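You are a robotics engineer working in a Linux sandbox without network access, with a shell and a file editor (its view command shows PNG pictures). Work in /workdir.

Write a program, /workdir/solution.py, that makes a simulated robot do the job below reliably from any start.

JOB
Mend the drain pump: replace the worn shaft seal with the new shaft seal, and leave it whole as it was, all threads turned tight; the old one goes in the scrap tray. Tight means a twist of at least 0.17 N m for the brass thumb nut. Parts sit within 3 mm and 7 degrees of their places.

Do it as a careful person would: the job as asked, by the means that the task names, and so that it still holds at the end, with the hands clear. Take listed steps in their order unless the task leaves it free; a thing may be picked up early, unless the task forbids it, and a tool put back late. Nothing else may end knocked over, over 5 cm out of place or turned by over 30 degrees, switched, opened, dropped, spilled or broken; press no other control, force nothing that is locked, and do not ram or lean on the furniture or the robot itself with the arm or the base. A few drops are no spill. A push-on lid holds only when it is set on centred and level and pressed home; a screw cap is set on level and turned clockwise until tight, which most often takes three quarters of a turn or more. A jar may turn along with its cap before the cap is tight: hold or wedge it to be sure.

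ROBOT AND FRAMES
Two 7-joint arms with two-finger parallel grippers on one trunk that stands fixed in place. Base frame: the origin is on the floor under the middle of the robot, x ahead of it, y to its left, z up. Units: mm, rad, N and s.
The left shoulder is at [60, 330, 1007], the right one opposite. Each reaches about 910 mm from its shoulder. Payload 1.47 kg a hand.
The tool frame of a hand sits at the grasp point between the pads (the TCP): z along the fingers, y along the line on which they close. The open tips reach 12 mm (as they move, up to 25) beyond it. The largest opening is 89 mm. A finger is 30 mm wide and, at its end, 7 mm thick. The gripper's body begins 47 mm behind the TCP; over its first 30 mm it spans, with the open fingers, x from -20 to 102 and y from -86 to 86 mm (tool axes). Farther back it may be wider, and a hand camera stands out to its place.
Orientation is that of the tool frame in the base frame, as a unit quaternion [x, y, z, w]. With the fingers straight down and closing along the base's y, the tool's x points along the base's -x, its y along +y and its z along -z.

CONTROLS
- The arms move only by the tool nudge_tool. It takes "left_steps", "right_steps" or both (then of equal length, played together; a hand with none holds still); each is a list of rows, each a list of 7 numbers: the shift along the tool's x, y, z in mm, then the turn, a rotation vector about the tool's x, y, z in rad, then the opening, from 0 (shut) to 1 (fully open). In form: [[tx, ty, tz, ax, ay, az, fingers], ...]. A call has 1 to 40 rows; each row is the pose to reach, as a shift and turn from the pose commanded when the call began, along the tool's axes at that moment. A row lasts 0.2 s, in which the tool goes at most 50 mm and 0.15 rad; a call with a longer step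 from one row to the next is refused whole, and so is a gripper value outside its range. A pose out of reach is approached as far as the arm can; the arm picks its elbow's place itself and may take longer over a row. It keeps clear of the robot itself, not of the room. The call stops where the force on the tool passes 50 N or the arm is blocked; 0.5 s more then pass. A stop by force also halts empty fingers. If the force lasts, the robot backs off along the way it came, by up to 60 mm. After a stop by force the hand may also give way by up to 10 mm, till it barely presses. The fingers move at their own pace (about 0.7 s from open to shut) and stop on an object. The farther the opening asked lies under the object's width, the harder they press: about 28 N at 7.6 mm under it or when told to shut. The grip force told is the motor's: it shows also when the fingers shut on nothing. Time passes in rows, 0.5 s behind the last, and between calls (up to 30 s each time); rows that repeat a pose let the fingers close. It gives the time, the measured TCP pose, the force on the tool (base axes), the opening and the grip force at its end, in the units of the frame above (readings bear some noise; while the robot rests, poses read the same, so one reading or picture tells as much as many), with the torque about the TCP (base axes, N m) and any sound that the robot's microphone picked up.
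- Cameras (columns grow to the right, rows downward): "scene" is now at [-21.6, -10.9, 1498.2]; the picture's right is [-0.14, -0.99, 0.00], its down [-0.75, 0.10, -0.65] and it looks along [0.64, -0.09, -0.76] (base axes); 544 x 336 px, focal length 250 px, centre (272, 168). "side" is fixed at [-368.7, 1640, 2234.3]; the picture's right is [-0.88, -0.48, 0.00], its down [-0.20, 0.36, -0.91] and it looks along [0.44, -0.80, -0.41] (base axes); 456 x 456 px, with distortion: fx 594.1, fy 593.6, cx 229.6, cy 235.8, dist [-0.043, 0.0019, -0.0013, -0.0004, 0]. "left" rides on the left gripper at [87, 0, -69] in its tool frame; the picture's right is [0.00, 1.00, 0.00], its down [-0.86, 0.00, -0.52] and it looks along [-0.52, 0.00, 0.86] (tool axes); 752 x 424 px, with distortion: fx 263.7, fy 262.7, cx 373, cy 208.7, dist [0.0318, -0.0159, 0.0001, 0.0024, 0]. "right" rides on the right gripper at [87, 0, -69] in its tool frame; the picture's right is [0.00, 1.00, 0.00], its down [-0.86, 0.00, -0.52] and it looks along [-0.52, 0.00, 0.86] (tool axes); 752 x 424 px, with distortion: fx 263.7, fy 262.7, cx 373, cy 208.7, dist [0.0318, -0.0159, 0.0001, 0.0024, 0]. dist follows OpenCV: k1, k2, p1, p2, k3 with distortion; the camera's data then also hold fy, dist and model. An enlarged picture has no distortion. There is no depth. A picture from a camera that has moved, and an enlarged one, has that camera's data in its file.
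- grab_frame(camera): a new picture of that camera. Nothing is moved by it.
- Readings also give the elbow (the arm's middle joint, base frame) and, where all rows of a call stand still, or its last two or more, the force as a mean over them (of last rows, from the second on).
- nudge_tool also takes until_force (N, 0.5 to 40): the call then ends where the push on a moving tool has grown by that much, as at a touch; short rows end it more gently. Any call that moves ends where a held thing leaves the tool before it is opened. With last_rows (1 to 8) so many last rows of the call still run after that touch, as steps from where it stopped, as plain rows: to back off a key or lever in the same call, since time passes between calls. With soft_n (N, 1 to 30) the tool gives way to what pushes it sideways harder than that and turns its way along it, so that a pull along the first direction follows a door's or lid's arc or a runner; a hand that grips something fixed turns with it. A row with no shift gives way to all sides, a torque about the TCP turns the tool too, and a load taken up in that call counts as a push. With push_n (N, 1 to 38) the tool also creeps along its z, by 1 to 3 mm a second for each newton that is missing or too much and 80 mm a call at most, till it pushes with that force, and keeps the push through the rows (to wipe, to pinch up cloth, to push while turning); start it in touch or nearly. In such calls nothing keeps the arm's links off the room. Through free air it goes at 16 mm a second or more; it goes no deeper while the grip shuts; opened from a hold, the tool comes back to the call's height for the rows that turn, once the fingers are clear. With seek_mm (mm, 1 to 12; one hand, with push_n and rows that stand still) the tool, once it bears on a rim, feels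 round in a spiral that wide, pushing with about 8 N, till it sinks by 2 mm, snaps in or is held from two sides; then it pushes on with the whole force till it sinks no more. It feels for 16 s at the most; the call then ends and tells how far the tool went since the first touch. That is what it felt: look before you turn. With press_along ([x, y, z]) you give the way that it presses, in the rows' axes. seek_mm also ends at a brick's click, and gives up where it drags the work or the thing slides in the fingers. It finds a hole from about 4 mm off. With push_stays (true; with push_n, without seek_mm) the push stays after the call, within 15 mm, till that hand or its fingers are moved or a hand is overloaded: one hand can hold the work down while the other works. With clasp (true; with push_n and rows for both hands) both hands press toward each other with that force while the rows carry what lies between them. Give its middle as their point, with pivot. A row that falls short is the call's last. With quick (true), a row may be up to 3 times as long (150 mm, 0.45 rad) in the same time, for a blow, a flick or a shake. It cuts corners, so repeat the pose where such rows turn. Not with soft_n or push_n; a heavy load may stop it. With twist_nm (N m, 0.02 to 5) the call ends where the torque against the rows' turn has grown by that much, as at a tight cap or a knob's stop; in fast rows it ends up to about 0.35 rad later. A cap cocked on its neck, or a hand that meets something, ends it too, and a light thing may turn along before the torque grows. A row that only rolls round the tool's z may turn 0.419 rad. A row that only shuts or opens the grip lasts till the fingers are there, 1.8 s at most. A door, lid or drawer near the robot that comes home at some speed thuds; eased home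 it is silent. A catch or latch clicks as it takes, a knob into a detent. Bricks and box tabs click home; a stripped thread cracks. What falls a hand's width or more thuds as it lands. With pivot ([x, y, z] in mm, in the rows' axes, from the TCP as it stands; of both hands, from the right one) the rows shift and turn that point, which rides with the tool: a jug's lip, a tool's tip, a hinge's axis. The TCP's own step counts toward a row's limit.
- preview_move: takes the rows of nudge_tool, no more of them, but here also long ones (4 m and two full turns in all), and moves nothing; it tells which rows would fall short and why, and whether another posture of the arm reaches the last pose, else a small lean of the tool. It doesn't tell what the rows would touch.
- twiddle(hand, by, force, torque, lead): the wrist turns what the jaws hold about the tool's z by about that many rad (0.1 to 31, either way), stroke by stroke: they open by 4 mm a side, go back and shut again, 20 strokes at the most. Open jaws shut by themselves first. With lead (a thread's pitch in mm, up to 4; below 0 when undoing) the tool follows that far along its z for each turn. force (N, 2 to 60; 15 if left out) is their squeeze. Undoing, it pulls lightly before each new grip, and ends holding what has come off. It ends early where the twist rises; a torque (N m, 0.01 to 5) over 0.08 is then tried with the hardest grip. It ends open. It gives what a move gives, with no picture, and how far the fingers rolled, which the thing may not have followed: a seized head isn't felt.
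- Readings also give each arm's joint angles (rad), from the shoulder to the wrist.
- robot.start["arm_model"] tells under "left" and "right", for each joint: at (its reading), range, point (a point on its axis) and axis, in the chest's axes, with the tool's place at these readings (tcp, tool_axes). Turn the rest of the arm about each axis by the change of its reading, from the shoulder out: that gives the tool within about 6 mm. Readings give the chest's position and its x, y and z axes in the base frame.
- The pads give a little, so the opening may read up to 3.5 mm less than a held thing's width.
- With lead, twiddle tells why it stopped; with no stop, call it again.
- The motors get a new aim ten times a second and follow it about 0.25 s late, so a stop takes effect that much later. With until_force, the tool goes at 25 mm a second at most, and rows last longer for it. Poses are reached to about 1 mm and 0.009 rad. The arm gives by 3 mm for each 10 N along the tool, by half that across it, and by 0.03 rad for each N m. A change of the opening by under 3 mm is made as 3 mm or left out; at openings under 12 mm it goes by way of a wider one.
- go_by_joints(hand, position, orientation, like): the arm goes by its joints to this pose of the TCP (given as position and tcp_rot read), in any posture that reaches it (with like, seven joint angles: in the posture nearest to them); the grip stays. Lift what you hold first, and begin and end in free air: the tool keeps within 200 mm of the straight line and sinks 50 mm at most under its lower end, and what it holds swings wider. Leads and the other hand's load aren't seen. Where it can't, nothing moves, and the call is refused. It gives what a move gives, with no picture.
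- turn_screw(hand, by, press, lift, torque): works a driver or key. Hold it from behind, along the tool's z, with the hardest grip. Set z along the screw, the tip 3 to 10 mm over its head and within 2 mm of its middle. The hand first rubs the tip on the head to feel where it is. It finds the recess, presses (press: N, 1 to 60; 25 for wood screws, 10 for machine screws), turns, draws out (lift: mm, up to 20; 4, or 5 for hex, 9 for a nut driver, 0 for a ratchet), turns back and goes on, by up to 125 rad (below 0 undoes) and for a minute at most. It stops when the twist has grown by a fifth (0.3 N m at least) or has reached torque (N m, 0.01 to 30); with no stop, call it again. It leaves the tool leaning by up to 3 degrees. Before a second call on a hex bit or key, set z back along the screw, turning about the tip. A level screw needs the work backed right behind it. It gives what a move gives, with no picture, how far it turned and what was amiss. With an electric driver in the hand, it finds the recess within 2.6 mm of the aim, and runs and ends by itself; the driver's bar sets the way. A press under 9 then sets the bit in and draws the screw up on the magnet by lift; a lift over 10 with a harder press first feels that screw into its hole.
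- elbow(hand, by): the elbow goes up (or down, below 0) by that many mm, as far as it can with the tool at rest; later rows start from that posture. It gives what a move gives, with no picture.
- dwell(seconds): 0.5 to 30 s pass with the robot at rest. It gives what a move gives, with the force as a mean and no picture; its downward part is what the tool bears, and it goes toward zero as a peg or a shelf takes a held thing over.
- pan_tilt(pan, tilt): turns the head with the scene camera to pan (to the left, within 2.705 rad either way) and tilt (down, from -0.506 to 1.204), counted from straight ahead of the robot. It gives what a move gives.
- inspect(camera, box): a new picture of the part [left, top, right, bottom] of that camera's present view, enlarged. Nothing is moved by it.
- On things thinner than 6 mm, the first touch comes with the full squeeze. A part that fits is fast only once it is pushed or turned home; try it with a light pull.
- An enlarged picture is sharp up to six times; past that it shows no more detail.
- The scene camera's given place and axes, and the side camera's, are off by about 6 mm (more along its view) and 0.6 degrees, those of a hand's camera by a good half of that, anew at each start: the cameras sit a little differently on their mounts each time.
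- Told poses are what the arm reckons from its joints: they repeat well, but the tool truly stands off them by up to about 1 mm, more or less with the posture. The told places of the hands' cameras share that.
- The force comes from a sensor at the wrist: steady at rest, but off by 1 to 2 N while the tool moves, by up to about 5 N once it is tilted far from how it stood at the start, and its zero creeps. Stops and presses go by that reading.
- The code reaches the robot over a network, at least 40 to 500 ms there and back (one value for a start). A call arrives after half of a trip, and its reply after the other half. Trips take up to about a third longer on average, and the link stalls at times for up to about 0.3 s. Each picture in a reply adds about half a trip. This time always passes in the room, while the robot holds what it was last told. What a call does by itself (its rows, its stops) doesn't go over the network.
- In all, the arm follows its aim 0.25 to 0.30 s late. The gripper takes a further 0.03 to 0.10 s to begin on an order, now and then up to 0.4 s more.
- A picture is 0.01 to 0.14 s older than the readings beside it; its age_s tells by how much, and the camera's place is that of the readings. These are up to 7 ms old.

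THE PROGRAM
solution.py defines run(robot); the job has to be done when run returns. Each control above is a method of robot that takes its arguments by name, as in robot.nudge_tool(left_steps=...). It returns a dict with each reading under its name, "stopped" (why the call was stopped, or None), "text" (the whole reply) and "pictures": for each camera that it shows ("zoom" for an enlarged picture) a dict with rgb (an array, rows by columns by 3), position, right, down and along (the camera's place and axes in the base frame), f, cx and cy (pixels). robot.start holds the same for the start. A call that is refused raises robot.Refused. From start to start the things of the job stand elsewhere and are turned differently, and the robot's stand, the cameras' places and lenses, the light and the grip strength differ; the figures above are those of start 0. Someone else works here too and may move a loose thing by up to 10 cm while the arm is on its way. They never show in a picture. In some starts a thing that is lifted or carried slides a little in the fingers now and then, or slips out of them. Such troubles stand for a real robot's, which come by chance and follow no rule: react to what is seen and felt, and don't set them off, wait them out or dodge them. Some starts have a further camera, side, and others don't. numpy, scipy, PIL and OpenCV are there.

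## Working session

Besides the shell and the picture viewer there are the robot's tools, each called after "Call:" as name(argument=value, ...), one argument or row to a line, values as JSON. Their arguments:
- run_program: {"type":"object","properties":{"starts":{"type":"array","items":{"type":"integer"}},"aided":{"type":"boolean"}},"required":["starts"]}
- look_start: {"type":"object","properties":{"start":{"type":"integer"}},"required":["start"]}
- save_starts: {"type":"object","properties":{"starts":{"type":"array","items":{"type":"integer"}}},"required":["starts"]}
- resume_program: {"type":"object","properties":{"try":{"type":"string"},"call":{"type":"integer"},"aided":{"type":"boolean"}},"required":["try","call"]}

Start 0 reads:
time: 0.0
left_position: [415.3, 204.4, 1090.3]
left_tcp_rot: [0.0, 1.0, 0.0, 0.0]
left_contact_force: [0.2, 0.0, 0.0]
left_ft_torque: [-0.01, 0.03, 0.01]
left_grip_width: 88.8
left_finger_force: 0.1
left_joint angles: [0.654, -0.354, -0.255, 2.03, -0.089, 1.457, -2.717]
left_elbow: [24.9, 373.0, 1299.0]
right_position: [366.3, -136.1, 1105.8]
right_tcp_rot: [0.0, 1.0, 0.002, 0.0]
right_contact_force: [0.0, 0.0, 0.0]
right_ft_torque: [0.0, -0.01, 0.0]
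right_grip_width: 88.8
right_finger_force: 0.0
right_joint angles: [1.011, -0.412, -0.346, 2.018, -0.134, 1.513, -2.442]
right_elbow: [37.0, -401.0, 1295.2]
chest position: [0.1, -0.0, 1007.1]
chest axes: [[1.0, -0.0002, 0.0], [0.0002, 1.0, 0.0], [0.0, 0.0, 1.0]]
head pan, tilt: [-0.136, 0.866]
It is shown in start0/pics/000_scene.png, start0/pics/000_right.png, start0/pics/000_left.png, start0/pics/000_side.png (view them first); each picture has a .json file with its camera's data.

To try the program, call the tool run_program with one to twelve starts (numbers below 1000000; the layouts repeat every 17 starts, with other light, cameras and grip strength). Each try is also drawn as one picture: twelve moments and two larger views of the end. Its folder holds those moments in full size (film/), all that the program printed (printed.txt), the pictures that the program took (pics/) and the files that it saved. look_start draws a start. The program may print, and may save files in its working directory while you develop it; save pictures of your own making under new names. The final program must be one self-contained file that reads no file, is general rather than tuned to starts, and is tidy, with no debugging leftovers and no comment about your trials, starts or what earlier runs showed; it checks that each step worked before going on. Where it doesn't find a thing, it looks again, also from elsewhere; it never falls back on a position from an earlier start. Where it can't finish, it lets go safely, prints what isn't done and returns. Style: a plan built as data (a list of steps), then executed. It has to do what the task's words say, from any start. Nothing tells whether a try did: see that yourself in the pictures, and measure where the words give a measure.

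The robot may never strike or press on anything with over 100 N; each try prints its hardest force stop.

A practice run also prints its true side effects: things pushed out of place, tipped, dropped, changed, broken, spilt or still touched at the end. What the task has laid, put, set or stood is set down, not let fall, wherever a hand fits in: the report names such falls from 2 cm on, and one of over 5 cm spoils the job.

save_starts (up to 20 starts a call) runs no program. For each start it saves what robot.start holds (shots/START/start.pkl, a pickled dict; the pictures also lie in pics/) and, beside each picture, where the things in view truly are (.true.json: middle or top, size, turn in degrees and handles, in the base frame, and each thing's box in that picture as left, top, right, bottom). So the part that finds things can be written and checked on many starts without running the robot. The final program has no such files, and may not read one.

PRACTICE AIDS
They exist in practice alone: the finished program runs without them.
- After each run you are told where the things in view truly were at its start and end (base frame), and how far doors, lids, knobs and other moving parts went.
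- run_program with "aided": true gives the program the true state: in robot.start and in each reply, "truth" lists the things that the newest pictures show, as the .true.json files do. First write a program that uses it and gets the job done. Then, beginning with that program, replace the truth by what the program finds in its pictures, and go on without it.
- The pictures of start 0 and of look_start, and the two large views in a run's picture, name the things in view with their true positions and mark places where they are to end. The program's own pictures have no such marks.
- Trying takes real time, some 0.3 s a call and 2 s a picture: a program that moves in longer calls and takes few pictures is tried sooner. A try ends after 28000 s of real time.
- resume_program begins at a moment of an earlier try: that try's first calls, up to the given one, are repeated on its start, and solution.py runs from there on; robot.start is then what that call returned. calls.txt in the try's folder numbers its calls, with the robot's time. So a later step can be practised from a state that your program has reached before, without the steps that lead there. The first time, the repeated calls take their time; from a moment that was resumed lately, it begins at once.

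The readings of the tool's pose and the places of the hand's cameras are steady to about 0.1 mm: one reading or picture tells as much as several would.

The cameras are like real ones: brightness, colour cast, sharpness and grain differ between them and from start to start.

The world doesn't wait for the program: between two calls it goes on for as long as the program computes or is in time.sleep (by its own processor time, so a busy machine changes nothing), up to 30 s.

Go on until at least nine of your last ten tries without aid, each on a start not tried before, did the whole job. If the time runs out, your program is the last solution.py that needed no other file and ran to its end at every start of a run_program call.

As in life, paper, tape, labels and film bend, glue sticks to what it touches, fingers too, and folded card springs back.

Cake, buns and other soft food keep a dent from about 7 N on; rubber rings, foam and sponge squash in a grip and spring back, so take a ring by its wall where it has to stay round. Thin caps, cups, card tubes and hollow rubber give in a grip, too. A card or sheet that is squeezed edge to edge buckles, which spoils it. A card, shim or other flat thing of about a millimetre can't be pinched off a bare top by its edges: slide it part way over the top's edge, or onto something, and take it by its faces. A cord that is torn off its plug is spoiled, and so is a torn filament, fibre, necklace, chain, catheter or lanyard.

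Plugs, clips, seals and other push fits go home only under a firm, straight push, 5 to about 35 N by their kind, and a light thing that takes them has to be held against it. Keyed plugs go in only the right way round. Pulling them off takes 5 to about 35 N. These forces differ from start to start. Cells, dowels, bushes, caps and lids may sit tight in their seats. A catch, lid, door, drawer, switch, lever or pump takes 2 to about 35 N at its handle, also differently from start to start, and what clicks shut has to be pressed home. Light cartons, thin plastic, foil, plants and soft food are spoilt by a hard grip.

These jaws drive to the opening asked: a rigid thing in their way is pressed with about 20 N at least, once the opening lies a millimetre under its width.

```bash
cd /workdir; ls -laR . | head -50; cat start0/pics/*.json; nproc; free -g; python3 --version
```

```text
.:
total 16
drwxr-xr-x  4 agent agent 4096 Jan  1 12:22 .
drwxr-xr-x 22 root  root  4096 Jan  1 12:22 ..
drwxr-xr-x  2 agent agent 4096 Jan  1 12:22 pics
drwxr-xr-x  3 agent agent 4096 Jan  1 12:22 start0

./pics:
total 8
drwxr-xr-x 2 agent agent 4096 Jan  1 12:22 .
drwxr-xr-x 4 agent agent 4096 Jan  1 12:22 ..

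./start0:
total 12
drwxr-xr-x 3 agent agent 4096 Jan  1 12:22 .
drwxr-xr-x 4 agent agent 4096 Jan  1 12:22 ..
drwxr-xr-x 2 agent agent 4096 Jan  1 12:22 pics

./start0/pics:
total 1364
drwxr-xr-x 2 agent agent   4096 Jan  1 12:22 .
drwxr-xr-x 3 agent agent   4096 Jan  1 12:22 ..
-rw-r--r-- 1 agent agent    270 Jan  1  1970 000_left.json
-rw-r--r-- 1 agent agent 375445 Jan  1  1970 000_left.png
-rw-r--r-- 1 agent agent    271 Jan  1  1970 000_right.json
-rw-r--r-- 1 agent agent 433176 Jan  1  1970 000_right.png
-rw-r--r-- 1 agent agent    197 Jan  1  1970 000_scene.json
-rw-r--r-- 1 agent agent 272968 Jan  1  1970 000_scene.png
-rw-r--r-- 1 agent agent    275 Jan  1  1970 000_side.json
-rw-r--r-- 1 agent agent 286134 Jan  1  1970 000_side.png
{"position": [330.2, 203.7, 1160.0], "right": [0.0002, 1.0, -0.0004], "down": [0.8559, -0.0, 0.5173], "along": [0.5173, -0.0004, -0.8559], "f": 263.7, "cx": 373.0, "cy": 208.7, "fy": 262.7, "dist": [0.0318, -0.0159, 0.0001, 0.0024, 0], "model": "radial", "age_s": 0.035}{"position": [279.6, -136.7, 1174.2], "right": [-0.0005, 1.0, 0.0014], "down": [0.856, -0.0004, 0.5169], "along": [0.5169, 0.0015, -0.856], "f": 263.7, "cx": 373.0, "cy": 208.7, "fy": 262.7, "dist": [0.0318, -0.0159, 0.0001, 0.0024, 0], "model": "radial", "age_s": 0.041}{"position": [-21.6, -10.9, 1498.2], "right": [-0.1352, -0.9908, 0.0], "down": [-0.7542, 0.1029, -0.6485], "along": [0.6426, -0.0877, -0.7612], "f": 250.5, "cx": 272.0, "cy": 168.0, "age_s": 0.038}{"position": [-368.7, 1640.0, 2234.3], "right": [-0.8751, -0.484, 0.0], "down": [-0.198, 0.3579, -0.9125], "along": [0.4416, -0.7985, -0.409], "f": 594.1, "cx": 229.6, "cy": 235.8, "fy": 593.6, "dist": [-0.043, 0.0019, -0.0013, -0.0004, 0], "model": "radial", "age_s": 0.072}2
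               total        used        free      shared  buff/cache   available
Mem:               3           0           3           0           0           3
Swap:              0           0           0
Python 3.13.15
```

View /workdir/start0/pics/000_scene.png

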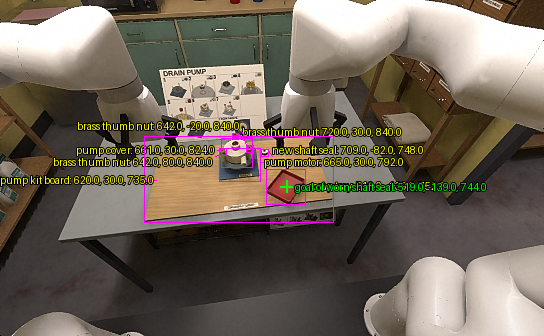

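View /workdir/start0/pics/000_right.png

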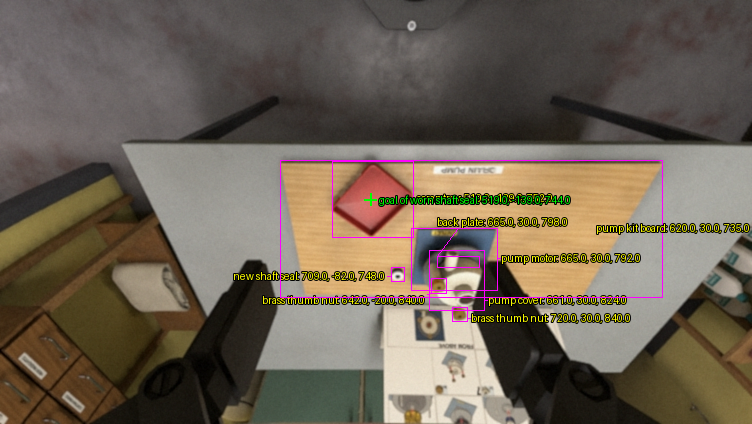

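View /workdir/start0/pics/000_left.png

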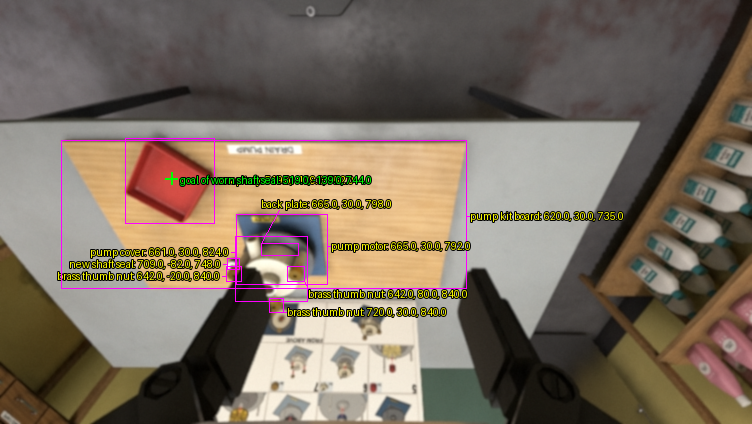

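View /workdir/start0/pics/000_side.png

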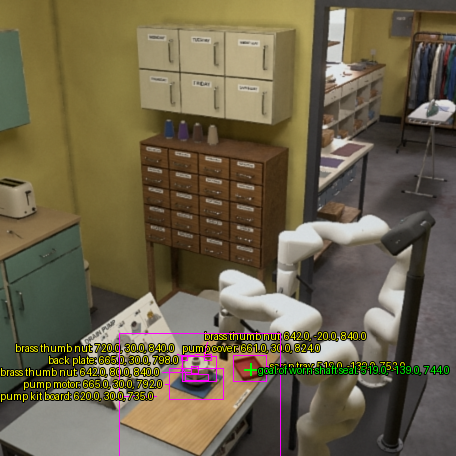

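Call:
save_starts(
  starts=[0,1,2,3,4,5,6,7,8,9,10,11,12,13,14,15,16],
)

```text
shots/0: start.pkl, pics/000_scene.true.json, pics/000_right.true.json, pics/000_left.true.json, pics/000_side.true.json
shots/1: start.pkl, pics/000_scene.true.json, pics/000_right.true.json, pics/000_left.true.json, pics/000_side.true.json
shots/2: start.pkl, pics/000_scene.true.json, pics/000_right.true.json, pics/000_left.true.json, pics/000_side.true.json
shots/3: start.pkl, pics/000_scene.true.json, pics/000_right.true.json, pics/000_left.true.json, pics/000_side.true.json
shots/4: start.pkl, pics/000_scene.true.json, pics/000_right.true.json, pics/000_left.true.json, pics/000_side.true.json
shots/5: start.pkl, pics/000_scene.true.json, pics/000_right.true.json, pics/000_left.true.json, pics/000_side.true.json
shots/6: start.pkl, pics/000_scene.true.json, pics/000_right.true.json, pics/000_left.true.json, pics/000_side.true.json
shots/7: start.pkl, pics/000_scene.true.json, pics/000_right.true.json, pics/000_left.true.json, pics/000_side.true.json
shots/8: start.pkl, pics/000_scene.true.json, pics/000_right.true.json, pics/000_left.true.json, pics/000_side.true.json
shots/9: start.pkl, pics/000_scene.true.json, pics/000_right.true.json, pics/000_left.true.json, pics/000_side.true.json
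shots/10: start.pkl, pics/000_scene.true.json, pics/000_right.true.json, pics/000_left.true.json, pics/000_side.true.json
shots/11: start.pkl, pics/000_scene.true.json, pics/000_right.true.json, pics/000_left.true.json, pics/000_side.true.json
shots/12: start.pkl, pics/000_scene.true.json, pics/000_right.true.json, pics/000_left.true.json, pics/000_side.true.json
shots/13: start.pkl, pics/000_scene.true.json, pics/000_right.true.json, pics/000_left.true.json, pics/000_side.true.json
shots/14: start.pkl, pics/000_scene.true.json, pics/000_right.true.json, pics/000_left.true.json, pics/000_side.true.json
shots/15: start.pkl, pics/000_scene.true.json, pics/000_right.true.json, pics/000_left.true.json, pics/000_side.true.json
shots/16: start.pkl, pics/000_scene.true.json, pics/000_right.true.json, pics/000_left.true.json, pics/000_side.true.json
```

```bash
cd /workdir; ls shots shots/0 shots/0/pics; cat shots/0/pics/000_scene.true.json; echo; cat shots/0/pics/000_left.true.json
```

```text
shots:
0
1
10
11
12
13
14
15
16
2
3
4
5
6
7
8
9

shots/0:
pics
start.pkl

shots/0/pics:
000_left.json
000_left.png
000_left.true.json
000_right.json
000_right.png
000_right.true.json
000_scene.json
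000_scene.png
000_scene.true.json
000_side.json
000_side.png
000_side.true.json
{"time_s": 0.0, "things": [{"name": "new shaft seal", "centre": [709.0, -82.0, 748.0], "size": [26.0, 26.0, 16.0], "yaw": -113.0, "tilt": 0, "foot_top_z": [740.0, 756.0], "box": [261, 149, 268, 156]}, {"name": "back plate", "centre": [665.0, 30.0, 798.0], "size": [92.0, 92.0, 20.0], "yaw": -90.0, "tilt": 0, "foot_top_z": [788.0, 808.0]}, {"name": "pump cover", "centre": [661.0, 30.0, 824.0], "size": [116.0, 135.0, 60.0], "yaw": -90.0, "tilt": 0, "foot_top_z": [794.0, 854.0], "box": [221, 138, 252, 167]}, {"name": "brass thumb nut", "centre": [720.0, 30.0, 840.0], "size": [25.0, 25.0, 16.0], "yaw": -90.0, "tilt": 0, "foot_top_z": [832.0, 848.0], "box": [232, 133, 238, 139]}, {"name": "brass thumb nut", "centre": [642.0, 80.0, 840.0], "size": [25.0, 25.0, 16.0], "yaw": -90.0, "tilt": 0, "foot_top_z": [832.0, 848.0], "box": [219, 148, 226, 155]}, {"name": "brass thumb nut", "centre": [642.0, -20.0, 840.0], "size": [25.0, 25.0, 16.0], "yaw": -90.0, "tilt": 0, "foot_top_z": [832.0, 848.0], "box": [246, 145, 253, 152]}, {"name": "scrap tray", "top": [519.0, -139.0, 744.0], "size": [108.0, 88.0], "yaw": -40.0}, {"name": "scrap tray", "centre": [519.0, -139.0, 752.0], "size": [120.0, 100.0, 24.0], "yaw": -40.0, "tilt": 0, "foot_top_z": [740.0, 764.0], "box": [266, 169, 305, 204]}, {"name": "pump kit board", "centre": [620.0, 30.0, 735.0], "size": [660.0, 340.0, 10.0], "yaw": -90.0, "tilt": 0, "foot_top_z": [730.0, 740.0], "box": [144, 136, 333, 222]}, {"name": "pump motor", "centre": [665.0, 30.0, 792.0], "size": [156.0, 156.0, 104.0], "yaw": -90.0, "tilt": 0, "foot_top_z": [740.0, 844.0], "box": [219, 148, 260, 181]}]}
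{"time_s": 0.0, "things": [{"name": "new shaft seal", "centre": [709.0, -82.0, 748.0], "size": [26.0, 26.0, 16.0], "yaw": -113.0, "tilt": 0, "foot_top_z": [740.0, 756.0], "box": [227, 258, 239, 269]}, {"name": "back plate", "centre": [665.0, 30.0, 798.0], "size": [92.0, 92.0, 20.0], "yaw": -90.0, "tilt": 0, "foot_top_z": [788.0, 808.0], "box": [261, 243, 298, 255]}, {"name": "pump cover", "centre": [661.0, 30.0, 824.0], "size": [116.0, 135.0, 60.0], "yaw": -90.0, "tilt": 0, "foot_top_z": [794.0, 854.0], "box": [235, 236, 307, 301]}, {"name": "brass thumb nut", "centre": [720.0, 30.0, 840.0], "size": [25.0, 25.0, 16.0], "yaw": -90.0, "tilt": 0, "foot_top_z": [832.0, 848.0], "box": [269, 298, 283, 312]}, {"name": "brass thumb nut", "centre": [642.0, 80.0, 840.0], "size": [25.0, 25.0, 16.0], "yaw": -90.0, "tilt": 0, "foot_top_z": [832.0, 848.0], "box": [287, 266, 304, 281]}, {"name": "brass thumb nut", "centre": [642.0, -20.0, 840.0], "size": [25.0, 25.0, 16.0], "yaw": -90.0, "tilt": 0, "foot_top_z": [832.0, 848.0], "box": [226, 266, 241, 281]}, {"name": "scrap tray", "top": [519.0, -139.0, 744.0], "size": [108.0, 88.0], "yaw": -40.0}, {"name": "scrap tray", "centre": [519.0, -139.0, 752.0], "size": [120.0, 100.0, 24.0], "yaw": -40.0, "tilt": 0, "foot_top_z": [740.0, 764.0], "box": [125, 138, 214, 223]}, {"name": "pump kit board", "centre": [620.0, 30.0, 735.0], "size": [660.0, 340.0, 10.0], "yaw": -90.0, "tilt": 0, "foot_top_z": [730.0, 740.0], "box": [61, 140, 466, 288]}, {"name": "pump motor", "centre": [665.0, 30.0, 792.0], "size": [156.0, 156.0, 104.0], "yaw": -90.0, "tilt": 0, "foot_top_z": [740.0, 844.0], "box": [236, 214, 327, 284]}]}
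```

```bash
cd /workdir; mkdir -p tmp; cat > tools_list.py <<'E'
import json,glob,pickle,numpy as np
for s in range(17):
    st=pickle.load(open(f'shots/{s}/start.pkl','rb'))
    if s==0:
        for k,v in st.items():
            if k not in('pictures',): print(k,repr(v)[:1800])
        print({k:(list(v.keys())) for k,v in st['pictures'].items()})
    th={}
    for f in glob.glob(f'shots/{s}/pics/*.true.json'):
        for t in json.load(open(f))['things']:
            th[(t['name'],tuple(t.get('centre',t.get('top'))))]=t
    print('---',s,list(st['pictures']),st['left_position'],st['right_position'],st['head pan, tilt'] if 'head pan, tilt' in st else '', st['chest position'])
    for k in sorted(th):
        t=th[k]
        if 'centre' in t: print('   ',k,t['size'],t['yaw'])
E
python3 tools_list.py
```

```text
stopped None
text 'time: 0.0\nleft_position: [415.3, 204.4, 1090.3]\nleft_tcp_rot: [0.0, 1.0, 0.0, 0.0]\nleft_contact_force: [0.2, 0.0, 0.0]\nleft_ft_torque: [-0.01, 0.03, 0.01]\nleft_grip_width: 88.8\nleft_finger_force: 0.1\nleft_joint angles: [0.654, -0.354, -0.255, 2.03, -0.089, 1.457, -2.717]\nleft_elbow: [24.9, 373.0, 1299.0]\nright_position: [366.3, -136.1, 1105.8]\nright_tcp_rot: [0.0, 1.0, 0.002, 0.0]\nright_contact_force: [0.0, 0.0, 0.0]\nright_ft_torque: [0.0, -0.01, 0.0]\nright_grip_width: 88.8\nright_finger_force: 0.0\nright_joint angles: [1.011, -0.412, -0.346, 2.018, -0.134, 1.513, -2.442]\nright_elbow: [37.0, -401.0, 1295.2]\nchest position: [0.1, -0.0, 1007.1]\nchest axes: [[1.0, -0.0002, 0.0], [0.0002, 1.0, 0.0], [0.0, 0.0, 1.0]]\nhead pan, tilt: [-0.136, 0.866]'
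time 0.0
left_position [415.3, 204.4, 1090.3]
left_tcp_rot [0.0, 1.0, 0.0, 0.0]
left_contact_force [0.2, 0.0, 0.0]
left_ft_torque [-0.01, 0.03, 0.01]
left_grip_width 88.8
left_finger_force 0.1
left_joint angles [0.654, -0.354, -0.255, 2.03, -0.089, 1.457, -2.717]
left_elbow [24.9, 373.0, 1299.0]
right_position [366.3, -136.1, 1105.8]
right_tcp_rot [0.0, 1.0, 0.002, 0.0]
right_contact_force [0.0, 0.0, 0.0]
right_ft_torque [0.0, -0.01, 0.0]
right_grip_width 88.8
right_finger_force 0.0
right_joint angles [1.011, -0.412, -0.346, 2.018, -0.134, 1.513, -2.442]
right_elbow [37.0, -401.0, 1295.2]
chest position [0.1, -0.0, 1007.1]
chest axes [[1.0, -0.0002, 0.0], [0.0002, 1.0, 0.0], [0.0, 0.0, 1.0]]
head pan, tilt [-0.136, 0.866]
arm_model {'left': {'at': [0.6538, -0.35483, -0.25447, 2.02912, -0.08849, 1.45752, -2.71695], 'range': [[-3.05433, 3.05433], [-2.02458, 2.05949], [-3.05433, 3.05433], [-0.05236, 3.15905], [-3.05433, 3.05433], [-1.65806, 3.10669], [-3.05433, 3.05433]], 'point': [[60.0, 330.0, 0.0], [60.0, 330.0, 0.0], [-20.8, 391.9, 274.8], [25.1, 373.4, 292.4], [346.0, 235.9, 330.2], [346.0, 235.9, 330.2], [415.2, 204.6, 233.2]], 'axis': [[0.0, 0.0, -1.0], [0.6082, 0.7938, 0.0], [0.2757, -0.2113, -0.9377], [0.4012, 0.9118, -0.0875], [-0.9053, 0.4092, 0.1135], [0.4119, 0.9112, 0.0004], [0.0003, -0.0005, 1.0]], 'slides': [False, False, False, False, False, False, False], 'tcp': [415.1, 204.7, 83.4], 'tool_axes': [[-1.0, 0.0, 0.0003], [0.0, 1.0, 0.0005], [-0.0003, 0.0005, -1.0]]}, 'right': {'at': [1.01124, -0.41207, -0.34592, 2.01795, -0.13422, 1.51285, -2.44241], 'range': [[-3.05433, 3.05433], [-2.02458, 2.05949], [-3.05433, 3.05433], [-0.05236, 3.15905], [-3.05433, 3.05433], [-1.65806, 3.10669], [-3.05433, 3.05433]], 'point': [[60.0, -330.0, 0.0], [60.0, -330.0, 0.0], [-2.3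, -429.4, 268.5], [36.8, -400.5, 288.3], [308.4, -185.5, 345.6], [308.4, -185.5, 345.6], [366.6, -136.3, 248.7]], 'axis': [[0.0, 0.0, 1.0], [-0.8475, 0.5308, 0.0], [-0.2126, -0.3394, 0.9163], [-0.6324, 0.7626, 0.1358], [0.7636, 0.6433, -0.0564], [-0.6442, 0.7649, 0.0022], [-0.0002, 0.0026, -1.0]], 'slides': [False, False, False, False, False, False, False], 'tcp': [366.5, -135.9, 98.9], 'tool_axes': [[-1.0, -0.0008, 0.0002], [-0.0008, 1.0, 0.0026], [-0.0002, 0.0026, -1.0]]}}
{'scene': ['position', 'right', 'down', 'along', 'f', 'cx', 'cy', 'age_s', 'rgb'], 'right': ['position', 'right', 'down', 'along', 'f', 'cx', 'cy', 'fy', 'dist', 'model', 'age_s', 'rgb'], 'left': ['position', 'right', 'down', 'along', 'f', 'cx', 'cy', 'fy', 'dist', 'model', 'age_s', 'rgb'], 'side': ['position', 'right', 'down', 'along', 'f', 'cx', 'cy', 'fy', 'dist', 'model', 'age_s', 'rgb']}
--- 0 ['scene', 'right', 'left', 'side'] [415.3, 204.4, 1090.3] [366.3, -136.1, 1105.8] [-0.136, 0.866] [0.1, -0.0, 1007.1]
    ('back plate', (665.0, 30.0, 798.0)) [92.0, 92.0, 20.0] -90.0
    ('brass thumb nut', (642.0, -20.0, 840.0)) [25.0, 25.0, 16.0] -90.0
    ('brass thumb nut', (642.0, 80.0, 840.0)) [25.0, 25.0, 16.0] -90.0
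    ('brass thumb nut', (720.0, 30.0, 840.0)) [25.0, 25.0, 16.0] -90.0
    ('new shaft seal', (709.0, -82.0, 748.0)) [26.0, 26.0, 16.0] -113.0
    ('pump cover', (661.0, 30.0, 824.0)) [116.0, 135.0, 60.0] -90.0
    ('pump kit board', (620.0, 30.0, 735.0)) [660.0, 340.0, 10.0] -90.0
    ('pump motor', (665.0, 30.0, 792.0)) [156.0, 156.0, 104.0] -90.0
    ('scrap tray', (519.0, -139.0, 752.0)) [120.0, 100.0, 24.0] -40.0
--- 1 ['scene', 'right', 'left', 'side'] [392.5, 247.0, 1099.9] [444.8, -127.8, 1059.7] [-0.045, 0.819] [-0.1, -0.0, 1007.1]
    ('back plate', (715.0, 130.0, 798.0)) [92.0, 92.0, 20.0] -90.0
    ('brass thumb nut', (692.0, 80.0, 840.0)) [25.0, 25.0, 16.0] -90.0
    ('brass thumb nut', (692.0, 180.0, 840.0)) [25.0, 25.0, 16.0] -90.0
    ('brass thumb nut', (770.0, 130.0, 840.0)) [25.0, 25.0, 16.0] -90.0
    ('new shaft seal', (612.0, 18.0, 748.0)) [26.0, 26.0, 16.0] 170.0
    ('pump cover', (711.0, 130.0, 824.0)) [116.0, 135.0, 60.0] -90.0
    ('scrap tray', (760.0, -115.0, 752.0)) [120.0, 100.0, 24.0] -90.0
--- 2 ['scene', 'right', 'left', 'side'] [383.4, 78.3, 1075.0] [426.0, -282.4, 1100.7] [-0.422, 0.688] [0.3, -0.0, 1007.1]
    ('back plate', (665.0, -20.0, 798.0)) [92.0, 92.0, 20.0] -90.0
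    ('brass thumb nut', (642.0, -70.0, 840.0)) [25.0, 25.0, 16.0] -90.0
    ('brass thumb nut', (642.0, 30.0, 840.0)) [25.0, 25.0, 16.0] -90.0
    ('brass thumb nut', (720.0, -20.0, 840.0)) [25.0, 25.0, 16.0] -90.0
    ('new shaft seal', (577.0, -270.0, 748.0)) [26.0, 26.0, 16.0] -101.0
    ('pump cover', (660.0, -20.0, 824.0)) [116.0, 135.0, 60.0] -90.0
    ('pump kit board', (620.0, -20.0, 735.0)) [660.0, 340.0, 10.0] -90.0
    ('pump motor', (665.0, -20.0, 792.0)) [156.0, 156.0, 104.0] -90.0
--- 3 ['scene', 'right', 'left', 'side'] [410.8, 341.1, 1036.3] [460.1, -44.5, 1021.0] [0.145, 0.86] [-0.1, -0.2, 1006.8]
    ('back plate', (615.0, 180.0, 798.0)) [92.0, 92.0, 20.0] -90.0
    ('brass thumb nut', (592.0, 130.0, 840.0)) [25.0, 25.0, 16.0] -90.0
    ('brass thumb nut', (592.0, 230.0, 840.0)) [25.0, 25.0, 16.0] -90.0
    ('brass thumb nut', (670.0, 180.0, 840.0)) [25.0, 25.0, 16.0] -90.0
    ('new shaft seal', (471.0, 67.0, 748.0)) [26.0, 26.0, 16.0] 169.0
    ('pump cover', (611.0, 180.0, 824.0)) [116.0, 135.0, 60.0] -90.0
    ('pump kit board', (570.0, 180.0, 735.0)) [660.0, 340.0, 10.0] -90.0
    ('pump motor', (615.0, 180.0, 792.0)) [156.0, 156.0, 104.0] -90.0
    ('scrap tray', (597.0, -23.0, 752.0)) [120.0, 100.0, 24.0] 10.0
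--- 4 ['scene', 'right', 'left', 'side'] [387.5, 254.1, 1107.2] [436.9, -152.6, 1032.8] [0.169, 0.901] [0.0, 0.0, 1007.2]
    ('back plate', (615.0, 130.0, 798.0)) [92.0, 92.0, 20.0] -90.0
    ('brass thumb nut', (592.0, 80.0, 840.0)) [25.0, 25.0, 16.0] -90.0
    ('brass thumb nut', (592.0, 180.0, 840.0)) [25.0, 25.0, 16.0] -90.0
    ('brass thumb nut', (670.0, 130.0, 840.0)) [25.0, 25.0, 16.0] -90.0
    ('new shaft seal', (456.0, -100.0, 748.0)) [26.0, 26.0, 16.0] -143.0
    ('pump cover', (611.0, 130.0, 824.0)) [116.0, 135.0, 60.0] -90.0
    ('pump kit board', (570.0, 130.0, 735.0)) [660.0, 340.0, 10.0] -90.0
    ('pump motor', (615.0, 130.0, 792.0)) [156.0, 156.0, 104.0] -90.0
    ('scrap tray', (591.0, -61.0, 752.0)) [120.0, 100.0, 24.0] 125.0
--- 5 ['scene', 'right', 'left', 'side'] [453.9, 247.9, 1017.7] [437.2, -152.3, 1040.1] [0.105, 0.874] [0.1, -0.0, 1007.0]
    ('back plate', (665.0, 130.0, 798.0)) [92.0, 92.0, 20.0] -90.0
    ('brass thumb nut', (642.0, 80.0, 840.0)) [25.0, 25.0, 16.0] -90.0
    ('brass thumb nut', (642.0, 180.0, 840.0)) [25.0, 25.0, 16.0] -90.0
    ('brass thumb nut', (720.0, 130.0, 840.0)) [25.0, 25.0, 16.0] -90.0
    ('new shaft seal', (475.0, -71.0, 748.0)) [26.0, 26.0, 16.0] -133.0
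    ('pump cover', (661.0, 130.0, 824.0)) [116.0, 135.0, 60.0] -90.0
    ('pump kit board', (620.0, 130.0, 735.0)) [660.0, 340.0, 10.0] -90.0
    ('pump motor', (665.0, 130.0, 792.0)) [156.0, 156.0, 104.0] -90.0
    ('scrap tray', (646.0, -65.0, 752.0)) [120.0, 100.0, 24.0] -74.0
--- 6 ['scene', 'right', 'left', 'side'] [376.3, 109.7, 1088.1] [477.6, -335.7, 1022.7] [-0.239, 0.887] [-0.1, 0.0, 1006.8]
    ('back plate', (615.0, -20.0, 798.0)) [92.0, 92.0, 20.0] -90.0
    ('brass thumb nut', (592.0, -70.0, 840.0)) [25.0, 25.0, 16.0] -90.0
    ('brass thumb nut', (592.0, 30.0, 840.0)) [25.0, 25.0, 16.0] -90.0
    ('brass thumb nut', (670.0, -20.0, 840.0)) [25.0, 25.0, 16.0] -90.0
    ('new shaft seal', (430.0, -271.0, 748.0)) [26.0, 26.0, 16.0] -57.0
    ('pump cover', (610.0, -20.0, 824.0)) [116.0, 135.0, 60.0] -90.0
    ('pump kit board', (570.0, -20.0, 735.0)) [660.0, 340.0, 10.0] -90.0
    ('pump motor', (615.0, -20.0, 792.0)) [156.0, 156.0, 104.0] -90.0
    ('scrap tray', (555.0, -178.0, 752.0)) [120.0, 100.0, 24.0] -90.0
--- 7 ['scene', 'right', 'left', 'side'] [387.0, 253.5, 1065.2] [437.9, -152.0, 1041.9] [0.051, 0.817] [-0.1, 0.1, 1006.8]
    ('back plate', (715.0, 130.0, 798.0)) [92.0, 92.0, 20.0] -90.0
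    ('brass thumb nut', (692.0, 80.0, 840.0)) [25.0, 25.0, 16.0] -90.0
    ('brass thumb nut', (692.0, 180.0, 840.0)) [25.0, 25.0, 16.0] -90.0
    ('brass thumb nut', (770.0, 130.0, 840.0)) [25.0, 25.0, 16.0] -90.0
    ('new shaft seal', (546.0, -116.0, 748.0)) [26.0, 26.0, 16.0] -10.0
    ('pump cover', (711.0, 130.0, 824.0)) [116.0, 135.0, 60.0] -90.0
    ('scrap tray', (667.0, -80.0, 752.0)) [120.0, 100.0, 24.0] -103.0
--- 8 ['scene', 'right', 'left', 'side'] [446.1, 293.0, 1028.3] [438.4, -147.9, 1062.6] [0.077, 0.838] [0.2, 0.2, 1007.1]
    ('back plate', (665.0, 130.0, 798.0)) [92.0, 92.0, 20.0] -90.0
    ('brass thumb nut', (642.0, 80.0, 840.0)) [25.0, 25.0, 16.0] -90.0
    ('brass thumb nut', (642.0, 180.0, 840.0)) [25.0, 25.0, 16.0] -90.0
    ('brass thumb nut', (720.0, 130.0, 840.0)) [25.0, 25.0, 16.0] -90.0
    ('new shaft seal', (557.0, -3.0, 748.0)) [26.0, 26.0, 16.0] 0.0
    ('pump cover', (661.0, 130.0, 824.0)) [116.0, 135.0, 60.0] -90.0
    ('pump kit board', (620.0, 130.0, 735.0)) [660.0, 340.0, 10.0] -90.0
    ('pump motor', (665.0, 130.0, 792.0)) [156.0, 156.0, 104.0] -90.0
    ('scrap tray', (605.0, -106.0, 752.0)) [120.0, 100.0, 24.0] -166.0
--- 9 ['scene', 'right', 'left', 'side'] [347.8, 179.6, 1111.1] [432.6, -164.6, 1023.8] [0.077, 0.803] [-0.0, 0.2, 1007.0]
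    ('back plate', (715.0, 80.0, 798.0)) [92.0, 92.0, 20.0] -90.0
    ('brass thumb nut', (692.0, 30.0, 840.0)) [25.0, 25.0, 16.0] -90.0
    ('brass thumb nut', (692.0, 130.0, 840.0)) [25.0, 25.0, 16.0] -90.0
    ('brass thumb nut', (770.0, 80.0, 840.0)) [25.0, 25.0, 16.0] -90.0
    ('new shaft seal', (571.0, 19.0, 748.0)) [26.0, 26.0, 16.0] 105.0
    ('pump cover', (711.0, 80.0, 824.0)) [116.0, 135.0, 60.0] -90.0
    ('pump kit board', (670.0, 80.0, 735.0)) [660.0, 340.0, 10.0] -90.0
    ('scrap tray', (710.0, -113.0, 752.0)) [120.0, 100.0, 24.0] 63.0
--- 10 ['scene', 'right', 'left', 'side'] [406.7, 220.7, 1077.5] [437.5, -150.9, 1016.3] [-0.162, 0.895] [0.3, -0.1, 1007.1]
    ('back plate', (665.0, 130.0, 798.0)) [92.0, 92.0, 20.0] -90.0
    ('brass thumb nut', (642.0, 80.0, 840.0)) [25.0, 25.0, 16.0] -90.0
    ('brass thumb nut', (642.0, 180.0, 840.0)) [25.0, 25.0, 16.0] -90.0
    ('brass thumb nut', (720.0, 130.0, 840.0)) [25.0, 25.0, 16.0] -90.0
    ('new shaft seal', (538.0, 88.0, 748.0)) [26.0, 26.0, 16.0] 118.0
    ('pump cover', (661.0, 130.0, 824.0)) [116.0, 135.0, 60.0] -90.0
    ('pump kit board', (620.0, 130.0, 735.0)) [660.0, 340.0, 10.0] -90.0
    ('pump motor', (665.0, 130.0, 792.0)) [156.0, 156.0, 104.0] -90.0
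    ('scrap tray', (509.0, -137.0, 752.0)) [120.0, 100.0, 24.0] -65.0
--- 11 ['scene', 'right', 'left', 'side'] [417.6, 274.0, 1084.7] [460.2, -52.1, 1006.0] [-0.204, 0.667] [0.1, -0.0, 1006.9]
    ('back plate', (665.0, 180.0, 798.0)) [92.0, 92.0, 20.0] -90.0
    ('brass thumb nut', (642.0, 130.0, 840.0)) [25.0, 25.0, 16.0] -90.0
    ('brass thumb nut', (642.0, 230.0, 840.0)) [25.0, 25.0, 16.0] -90.0
    ('brass thumb nut', (720.0, 180.0, 840.0)) [25.0, 25.0, 16.0] -90.0
    ('new shaft seal', (606.0, 23.0, 748.0)) [26.0, 26.0, 16.0] 91.0
    ('pump cover', (661.0, 180.0, 824.0)) [116.0, 135.0, 60.0] -90.0
    ('pump kit board', (620.0, 180.0, 735.0)) [660.0, 340.0, 10.0] -90.0
    ('pump motor', (665.0, 180.0, 792.0)) [156.0, 156.0, 104.0] -90.0
    ('scrap tray', (710.0, -65.0, 752.0)) [120.0, 100.0, 24.0] -90.0
--- 12 ['scene', 'right', 'left', 'side'] [428.2, 175.7, 1046.1] [415.4, -204.2, 1075.8] [-0.159, 0.833] [-0.1, -0.0, 1007.0]
    ('back plate', (665.0, 30.0, 798.0)) [92.0, 92.0, 20.0] -90.0
    ('brass thumb nut', (642.0, -20.0, 840.0)) [25.0, 25.0, 16.0] -90.0
    ('brass thumb nut', (642.0, 80.0, 840.0)) [25.0, 25.0, 16.0] -90.0
    ('brass thumb nut', (720.0, 30.0, 840.0)) [25.0, 25.0, 16.0] -90.0
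    ('new shaft seal', (545.0, -184.0, 748.0)) [26.0, 26.0, 16.0] 42.0
    ('pump cover', (661.0, 30.0, 824.0)) [116.0, 135.0, 60.0] -90.0
    ('pump kit board', (620.0, 30.0, 735.0)) [660.0, 340.0, 10.0] -90.0
    ('pump motor', (665.0, 30.0, 792.0)) [156.0, 156.0, 104.0] -90.0
    ('scrap tray', (710.0, -215.0, 752.0)) [120.0, 100.0, 24.0] -90.0
--- 13 ['scene', 'right', 'left', 'side'] [393.5, 243.1, 1069.0] [440.6, -140.8, 1048.0] [0.302, 0.918] [0.0, 0.1, 1007.2]
    ('back plate', (715.0, 130.0, 798.0)) [92.0, 92.0, 20.0] -90.0
    ('brass thumb nut', (692.0, 80.0, 840.0)) [25.0, 25.0, 16.0] -90.0
    ('brass thumb nut', (692.0, 180.0, 840.0)) [25.0, 25.0, 16.0] -90.0
    ('brass thumb nut', (770.0, 130.0, 840.0)) [25.0, 25.0, 16.0] -90.0
    ('new shaft seal', (728.0, 6.0, 748.0)) [26.0, 26.0, 16.0] -95.0
    ('pump cover', (711.0, 130.0, 824.0)) [116.0, 135.0, 60.0] -90.0
    ('pump kit board', (670.0, 130.0, 735.0)) [660.0, 340.0, 10.0] -90.0
    ('scrap tray', (625.0, -92.0, 752.0)) [120.0, 100.0, 24.0] -96.0
--- 14 ['scene', 'right', 'left', 'side'] [345.1, 307.7, 1106.9] [385.3, -69.0, 1079.1] [0.171, 0.895] [-0.1, -0.0, 1007.1]
    ('back plate', (615.0, 180.0, 798.0)) [92.0, 92.0, 20.0] -90.0
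    ('brass thumb nut', (592.0, 130.0, 840.0)) [25.0, 25.0, 16.0] -90.0
    ('brass thumb nut', (592.0, 230.0, 840.0)) [25.0, 25.0, 16.0] -90.0
    ('brass thumb nut', (670.0, 180.0, 840.0)) [25.0, 25.0, 16.0] -90.0
    ('new shaft seal', (487.0, 159.0, 748.0)) [26.0, 26.0, 16.0] -143.0
    ('pump cover', (611.0, 180.0, 824.0)) [116.0, 135.0, 60.0] -90.0
    ('scrap tray', (499.0, -89.0, 752.0)) [120.0, 100.0, 24.0] 27.0
--- 15 ['scene', 'right', 'left', 'side'] [418.2, 198.4, 1072.7] [433.2, -162.2, 1041.3] [0.016, 0.801] [0.0, -0.1, 1007.0]
    ('back plate', (715.0, 80.0, 798.0)) [92.0, 92.0, 20.0] -90.0
    ('brass thumb nut', (692.0, 30.0, 840.0)) [25.0, 25.0, 16.0] -90.0
    ('brass thumb nut', (692.0, 130.0, 840.0)) [25.0, 25.0, 16.0] -90.0
    ('brass thumb nut', (770.0, 80.0, 840.0)) [25.0, 25.0, 16.0] -90.0
    ('new shaft seal', (599.0, -188.0, 748.0)) [26.0, 26.0, 16.0] 72.0
    ('pump cover', (711.0, 80.0, 824.0)) [116.0, 135.0, 60.0] -90.0
    ('pump kit board', (670.0, 80.0, 735.0)) [660.0, 340.0, 10.0] -90.0
    ('pump motor', (715.0, 80.0, 792.0)) [156.0, 156.0, 104.0] -90.0
    ('scrap tray', (704.0, -113.0, 752.0)) [120.0, 100.0, 24.0] 83.0
--- 16 ['scene', 'right', 'left', 'side'] [402.9, 227.6, 1034.3] [436.0, -154.6, 1034.5] [0.045, 0.859] [-0.0, -0.2, 1006.9]
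    ('back plate', (665.0, 80.0, 798.0)) [92.0, 92.0, 20.0] -90.0
    ('brass thumb nut', (642.0, 30.0, 840.0)) [25.0, 25.0, 16.0] -90.0
    ('brass thumb nut', (642.0, 130.0, 840.0)) [25.0, 25.0, 16.0] -90.0
    ('brass thumb nut', (720.0, 80.0, 840.0)) [25.0, 25.0, 16.0] -90.0
    ('new shaft seal', (497.0, -136.0, 748.0)) [26.0, 26.0, 16.0] -12.0
    ('pump cover', (661.0, 80.0, 824.0)) [116.0, 135.0, 60.0] -90.0
    ('pump kit board', (620.0, 80.0, 735.0)) [660.0, 340.0, 10.0] -90.0
    ('pump motor', (665.0, 80.0, 792.0)) [156.0, 156.0, 104.0] -90.0
    ('scrap tray', (636.0, -118.0, 752.0)) [120.0, 100.0, 24.0] -145.0
```

```bash
cd /workdir; python3 -c "
from PIL import Image
W=Image.new('RGB',(544*3,336*3))
for i in range(9): W.paste(Image.open(f'shots/{i}/pics/000_scene.png'),(544*(i%3),336*(i//3)))
W.save('tmp/a.png')
W=Image.new('RGB',(544*3,336*3))
for i in range(8): W.paste(Image.open(f'shots/{i+9}/pics/000_scene.png'),(544*(i%3),336*(i//3)))
W.save('tmp/b.png')
"
```

```text
(no output)
```

View /workdir/tmp/a.png

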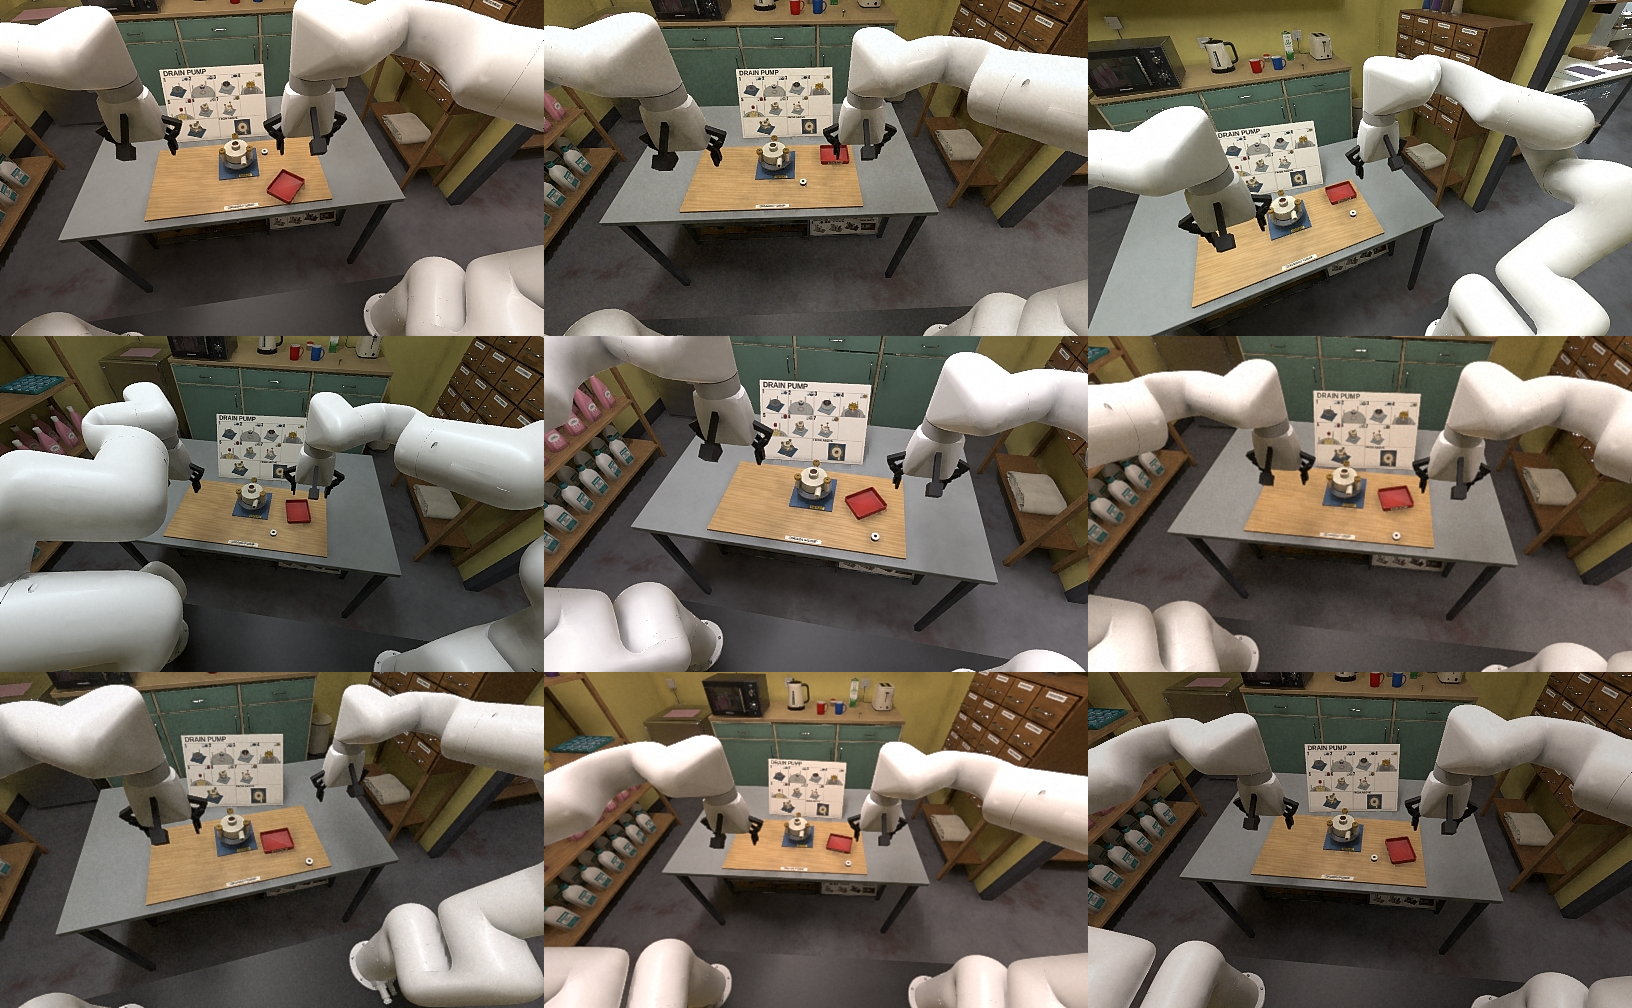

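View /workdir/tmp/b.png

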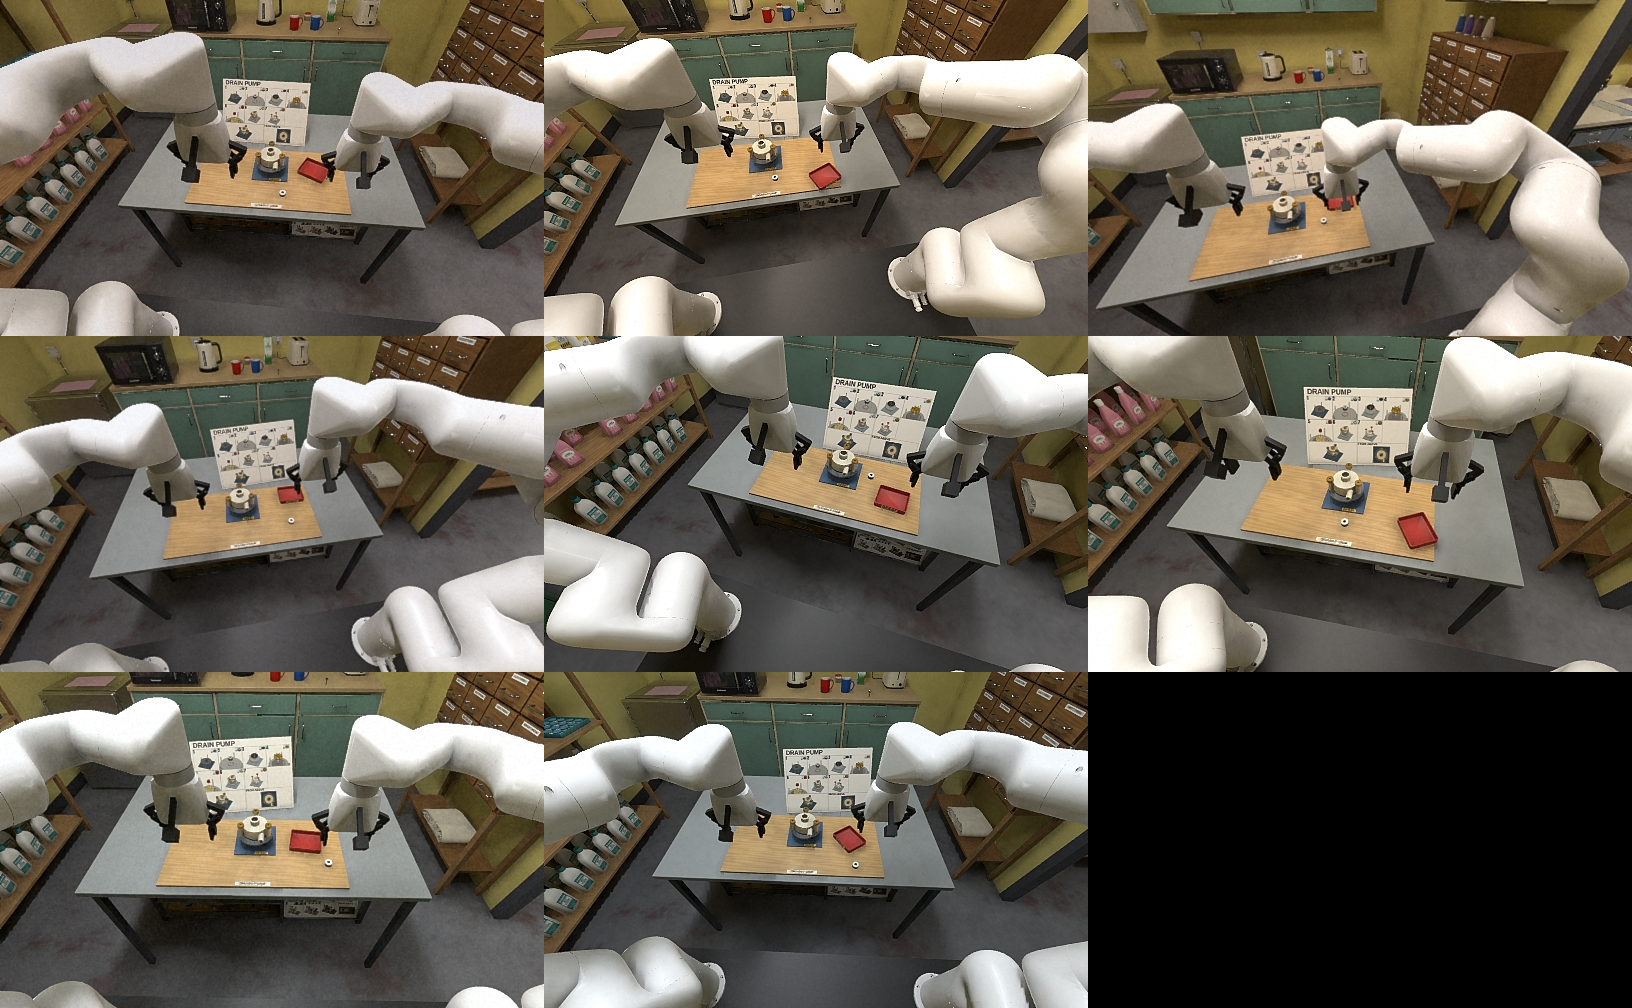

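```bash
cd /workdir; cat > lib0.py <<'E'
import numpy as np, cv2, pickle
from scipy.spatial.transform import Rotation as Rot
from PIL import Image
DOWN=Rot.from_quat([0,1,0,0])
def down(yaw=0.0, tilt=0.0):
    return Rot.from_euler('z',yaw,degrees=True)*DOWN*Rot.from_euler('y',tilt,degrees=True)
class Arm:
    def __init__(s,robot,side,S):
        s.r=robot; s.side=side; s.S=S; s.g=min(1,s.S['last'][side+'_grip_width']/88.8)
    @property
    def p(s): return np.array(s.S['last'][s.side+'_position'],float)
    @property
    def R(s): return Rot.from_quat(s.S['last'][s.side+'_tcp_rot'])
    def call(s,name,**k):
        r=getattr(s.r,name)(**k); 
        if s.side+'_position' in r: s.S['last']=r
        return r
    def show(s,tag=''):
        L=s.S['last']; d=s.side
        print(tag,d,'t',L['time'],'p',L[d+'_position'],'yaw %.1f'%(s.R*DOWN.inv()).as_euler('xyz',degrees=True)[2],'F',L[d+'_contact_force'],'T',L[d+'_ft_torque'],'w',L[d+'_grip_width'],'ff',L[d+'_finger_force'],'j7',L[d+'_joint angles'][6],'stop',L['stopped'])
    def go(s,p=None,R=None,g=None,step=40,hold=1,**k):
        p0,R0=s.p,s.R
        p=p0 if p is None else np.array(p,float); R=R0 if R is None else R
        if g is not None: s.g=g
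        d=R0.inv().apply(p-p0); w=(R0.inv()*R).as_rotvec()
        n=int(max(1,np.ceil(np.linalg.norm(d)/step),np.ceil(np.linalg.norm(w)/0.14)))
        rows=[[*map(float,d*i/n),*map(float,w*i/n),float(s.g)] for i in range(1,n+1)]
        rows+= [rows[-1]]*hold
        return s.call('nudge_tool',**{s.side+'_steps':rows[:40]},**k)
def save(pic,name):
    Image.fromarray(np.asarray(pic['rgb'],np.uint8)).save(name+'.png')
    pickle.dump(pic,open(name+'.pkl','wb'))
E
cat > mk.sh <<'E'
#!/bin/bash
cat lib0.py $1 > solution.py
E
chmod +x mk.sh
cat > e1.py <<'E'
def run(robot):
    S={'last':robot.start}
    L=Arm(robot,'left',S); R=Arm(robot,'right',S)
    print(robot.start.get('truth'))
    r=robot.inspect(camera='scene',box=[155,60,275,145]); save(r['pictures']['zoom'],'sheet'); print(r['text'])
    r=R.go([560,30,960],down(180*0)); print(r['text']); print(list(r['pictures'])); 
    r=L.go([415,330,1090])
    r=R.go([620,30,1000],down(0,-40)); R.show()
    r=robot.grab_frame(camera='right'); save(r['pictures']['right'],'r1')
    r=R.go([620,30,1000],down(0,40)); R.show()
    r=robot.grab_frame(camera='right'); save(r['pictures']['right'],'r2')
    r=R.go([665,30,920],down(0,0)); R.show()
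    r=robot.grab_frame(camera='right'); save(r['pictures']['right'],'r3')
    r=robot.inspect(camera='right',box=[276,80,476,300]); save(r['pictures']['zoom'],'r3z'); print(r['text'])
E
./mk.sh e1.py
```

```text
(no output)
```

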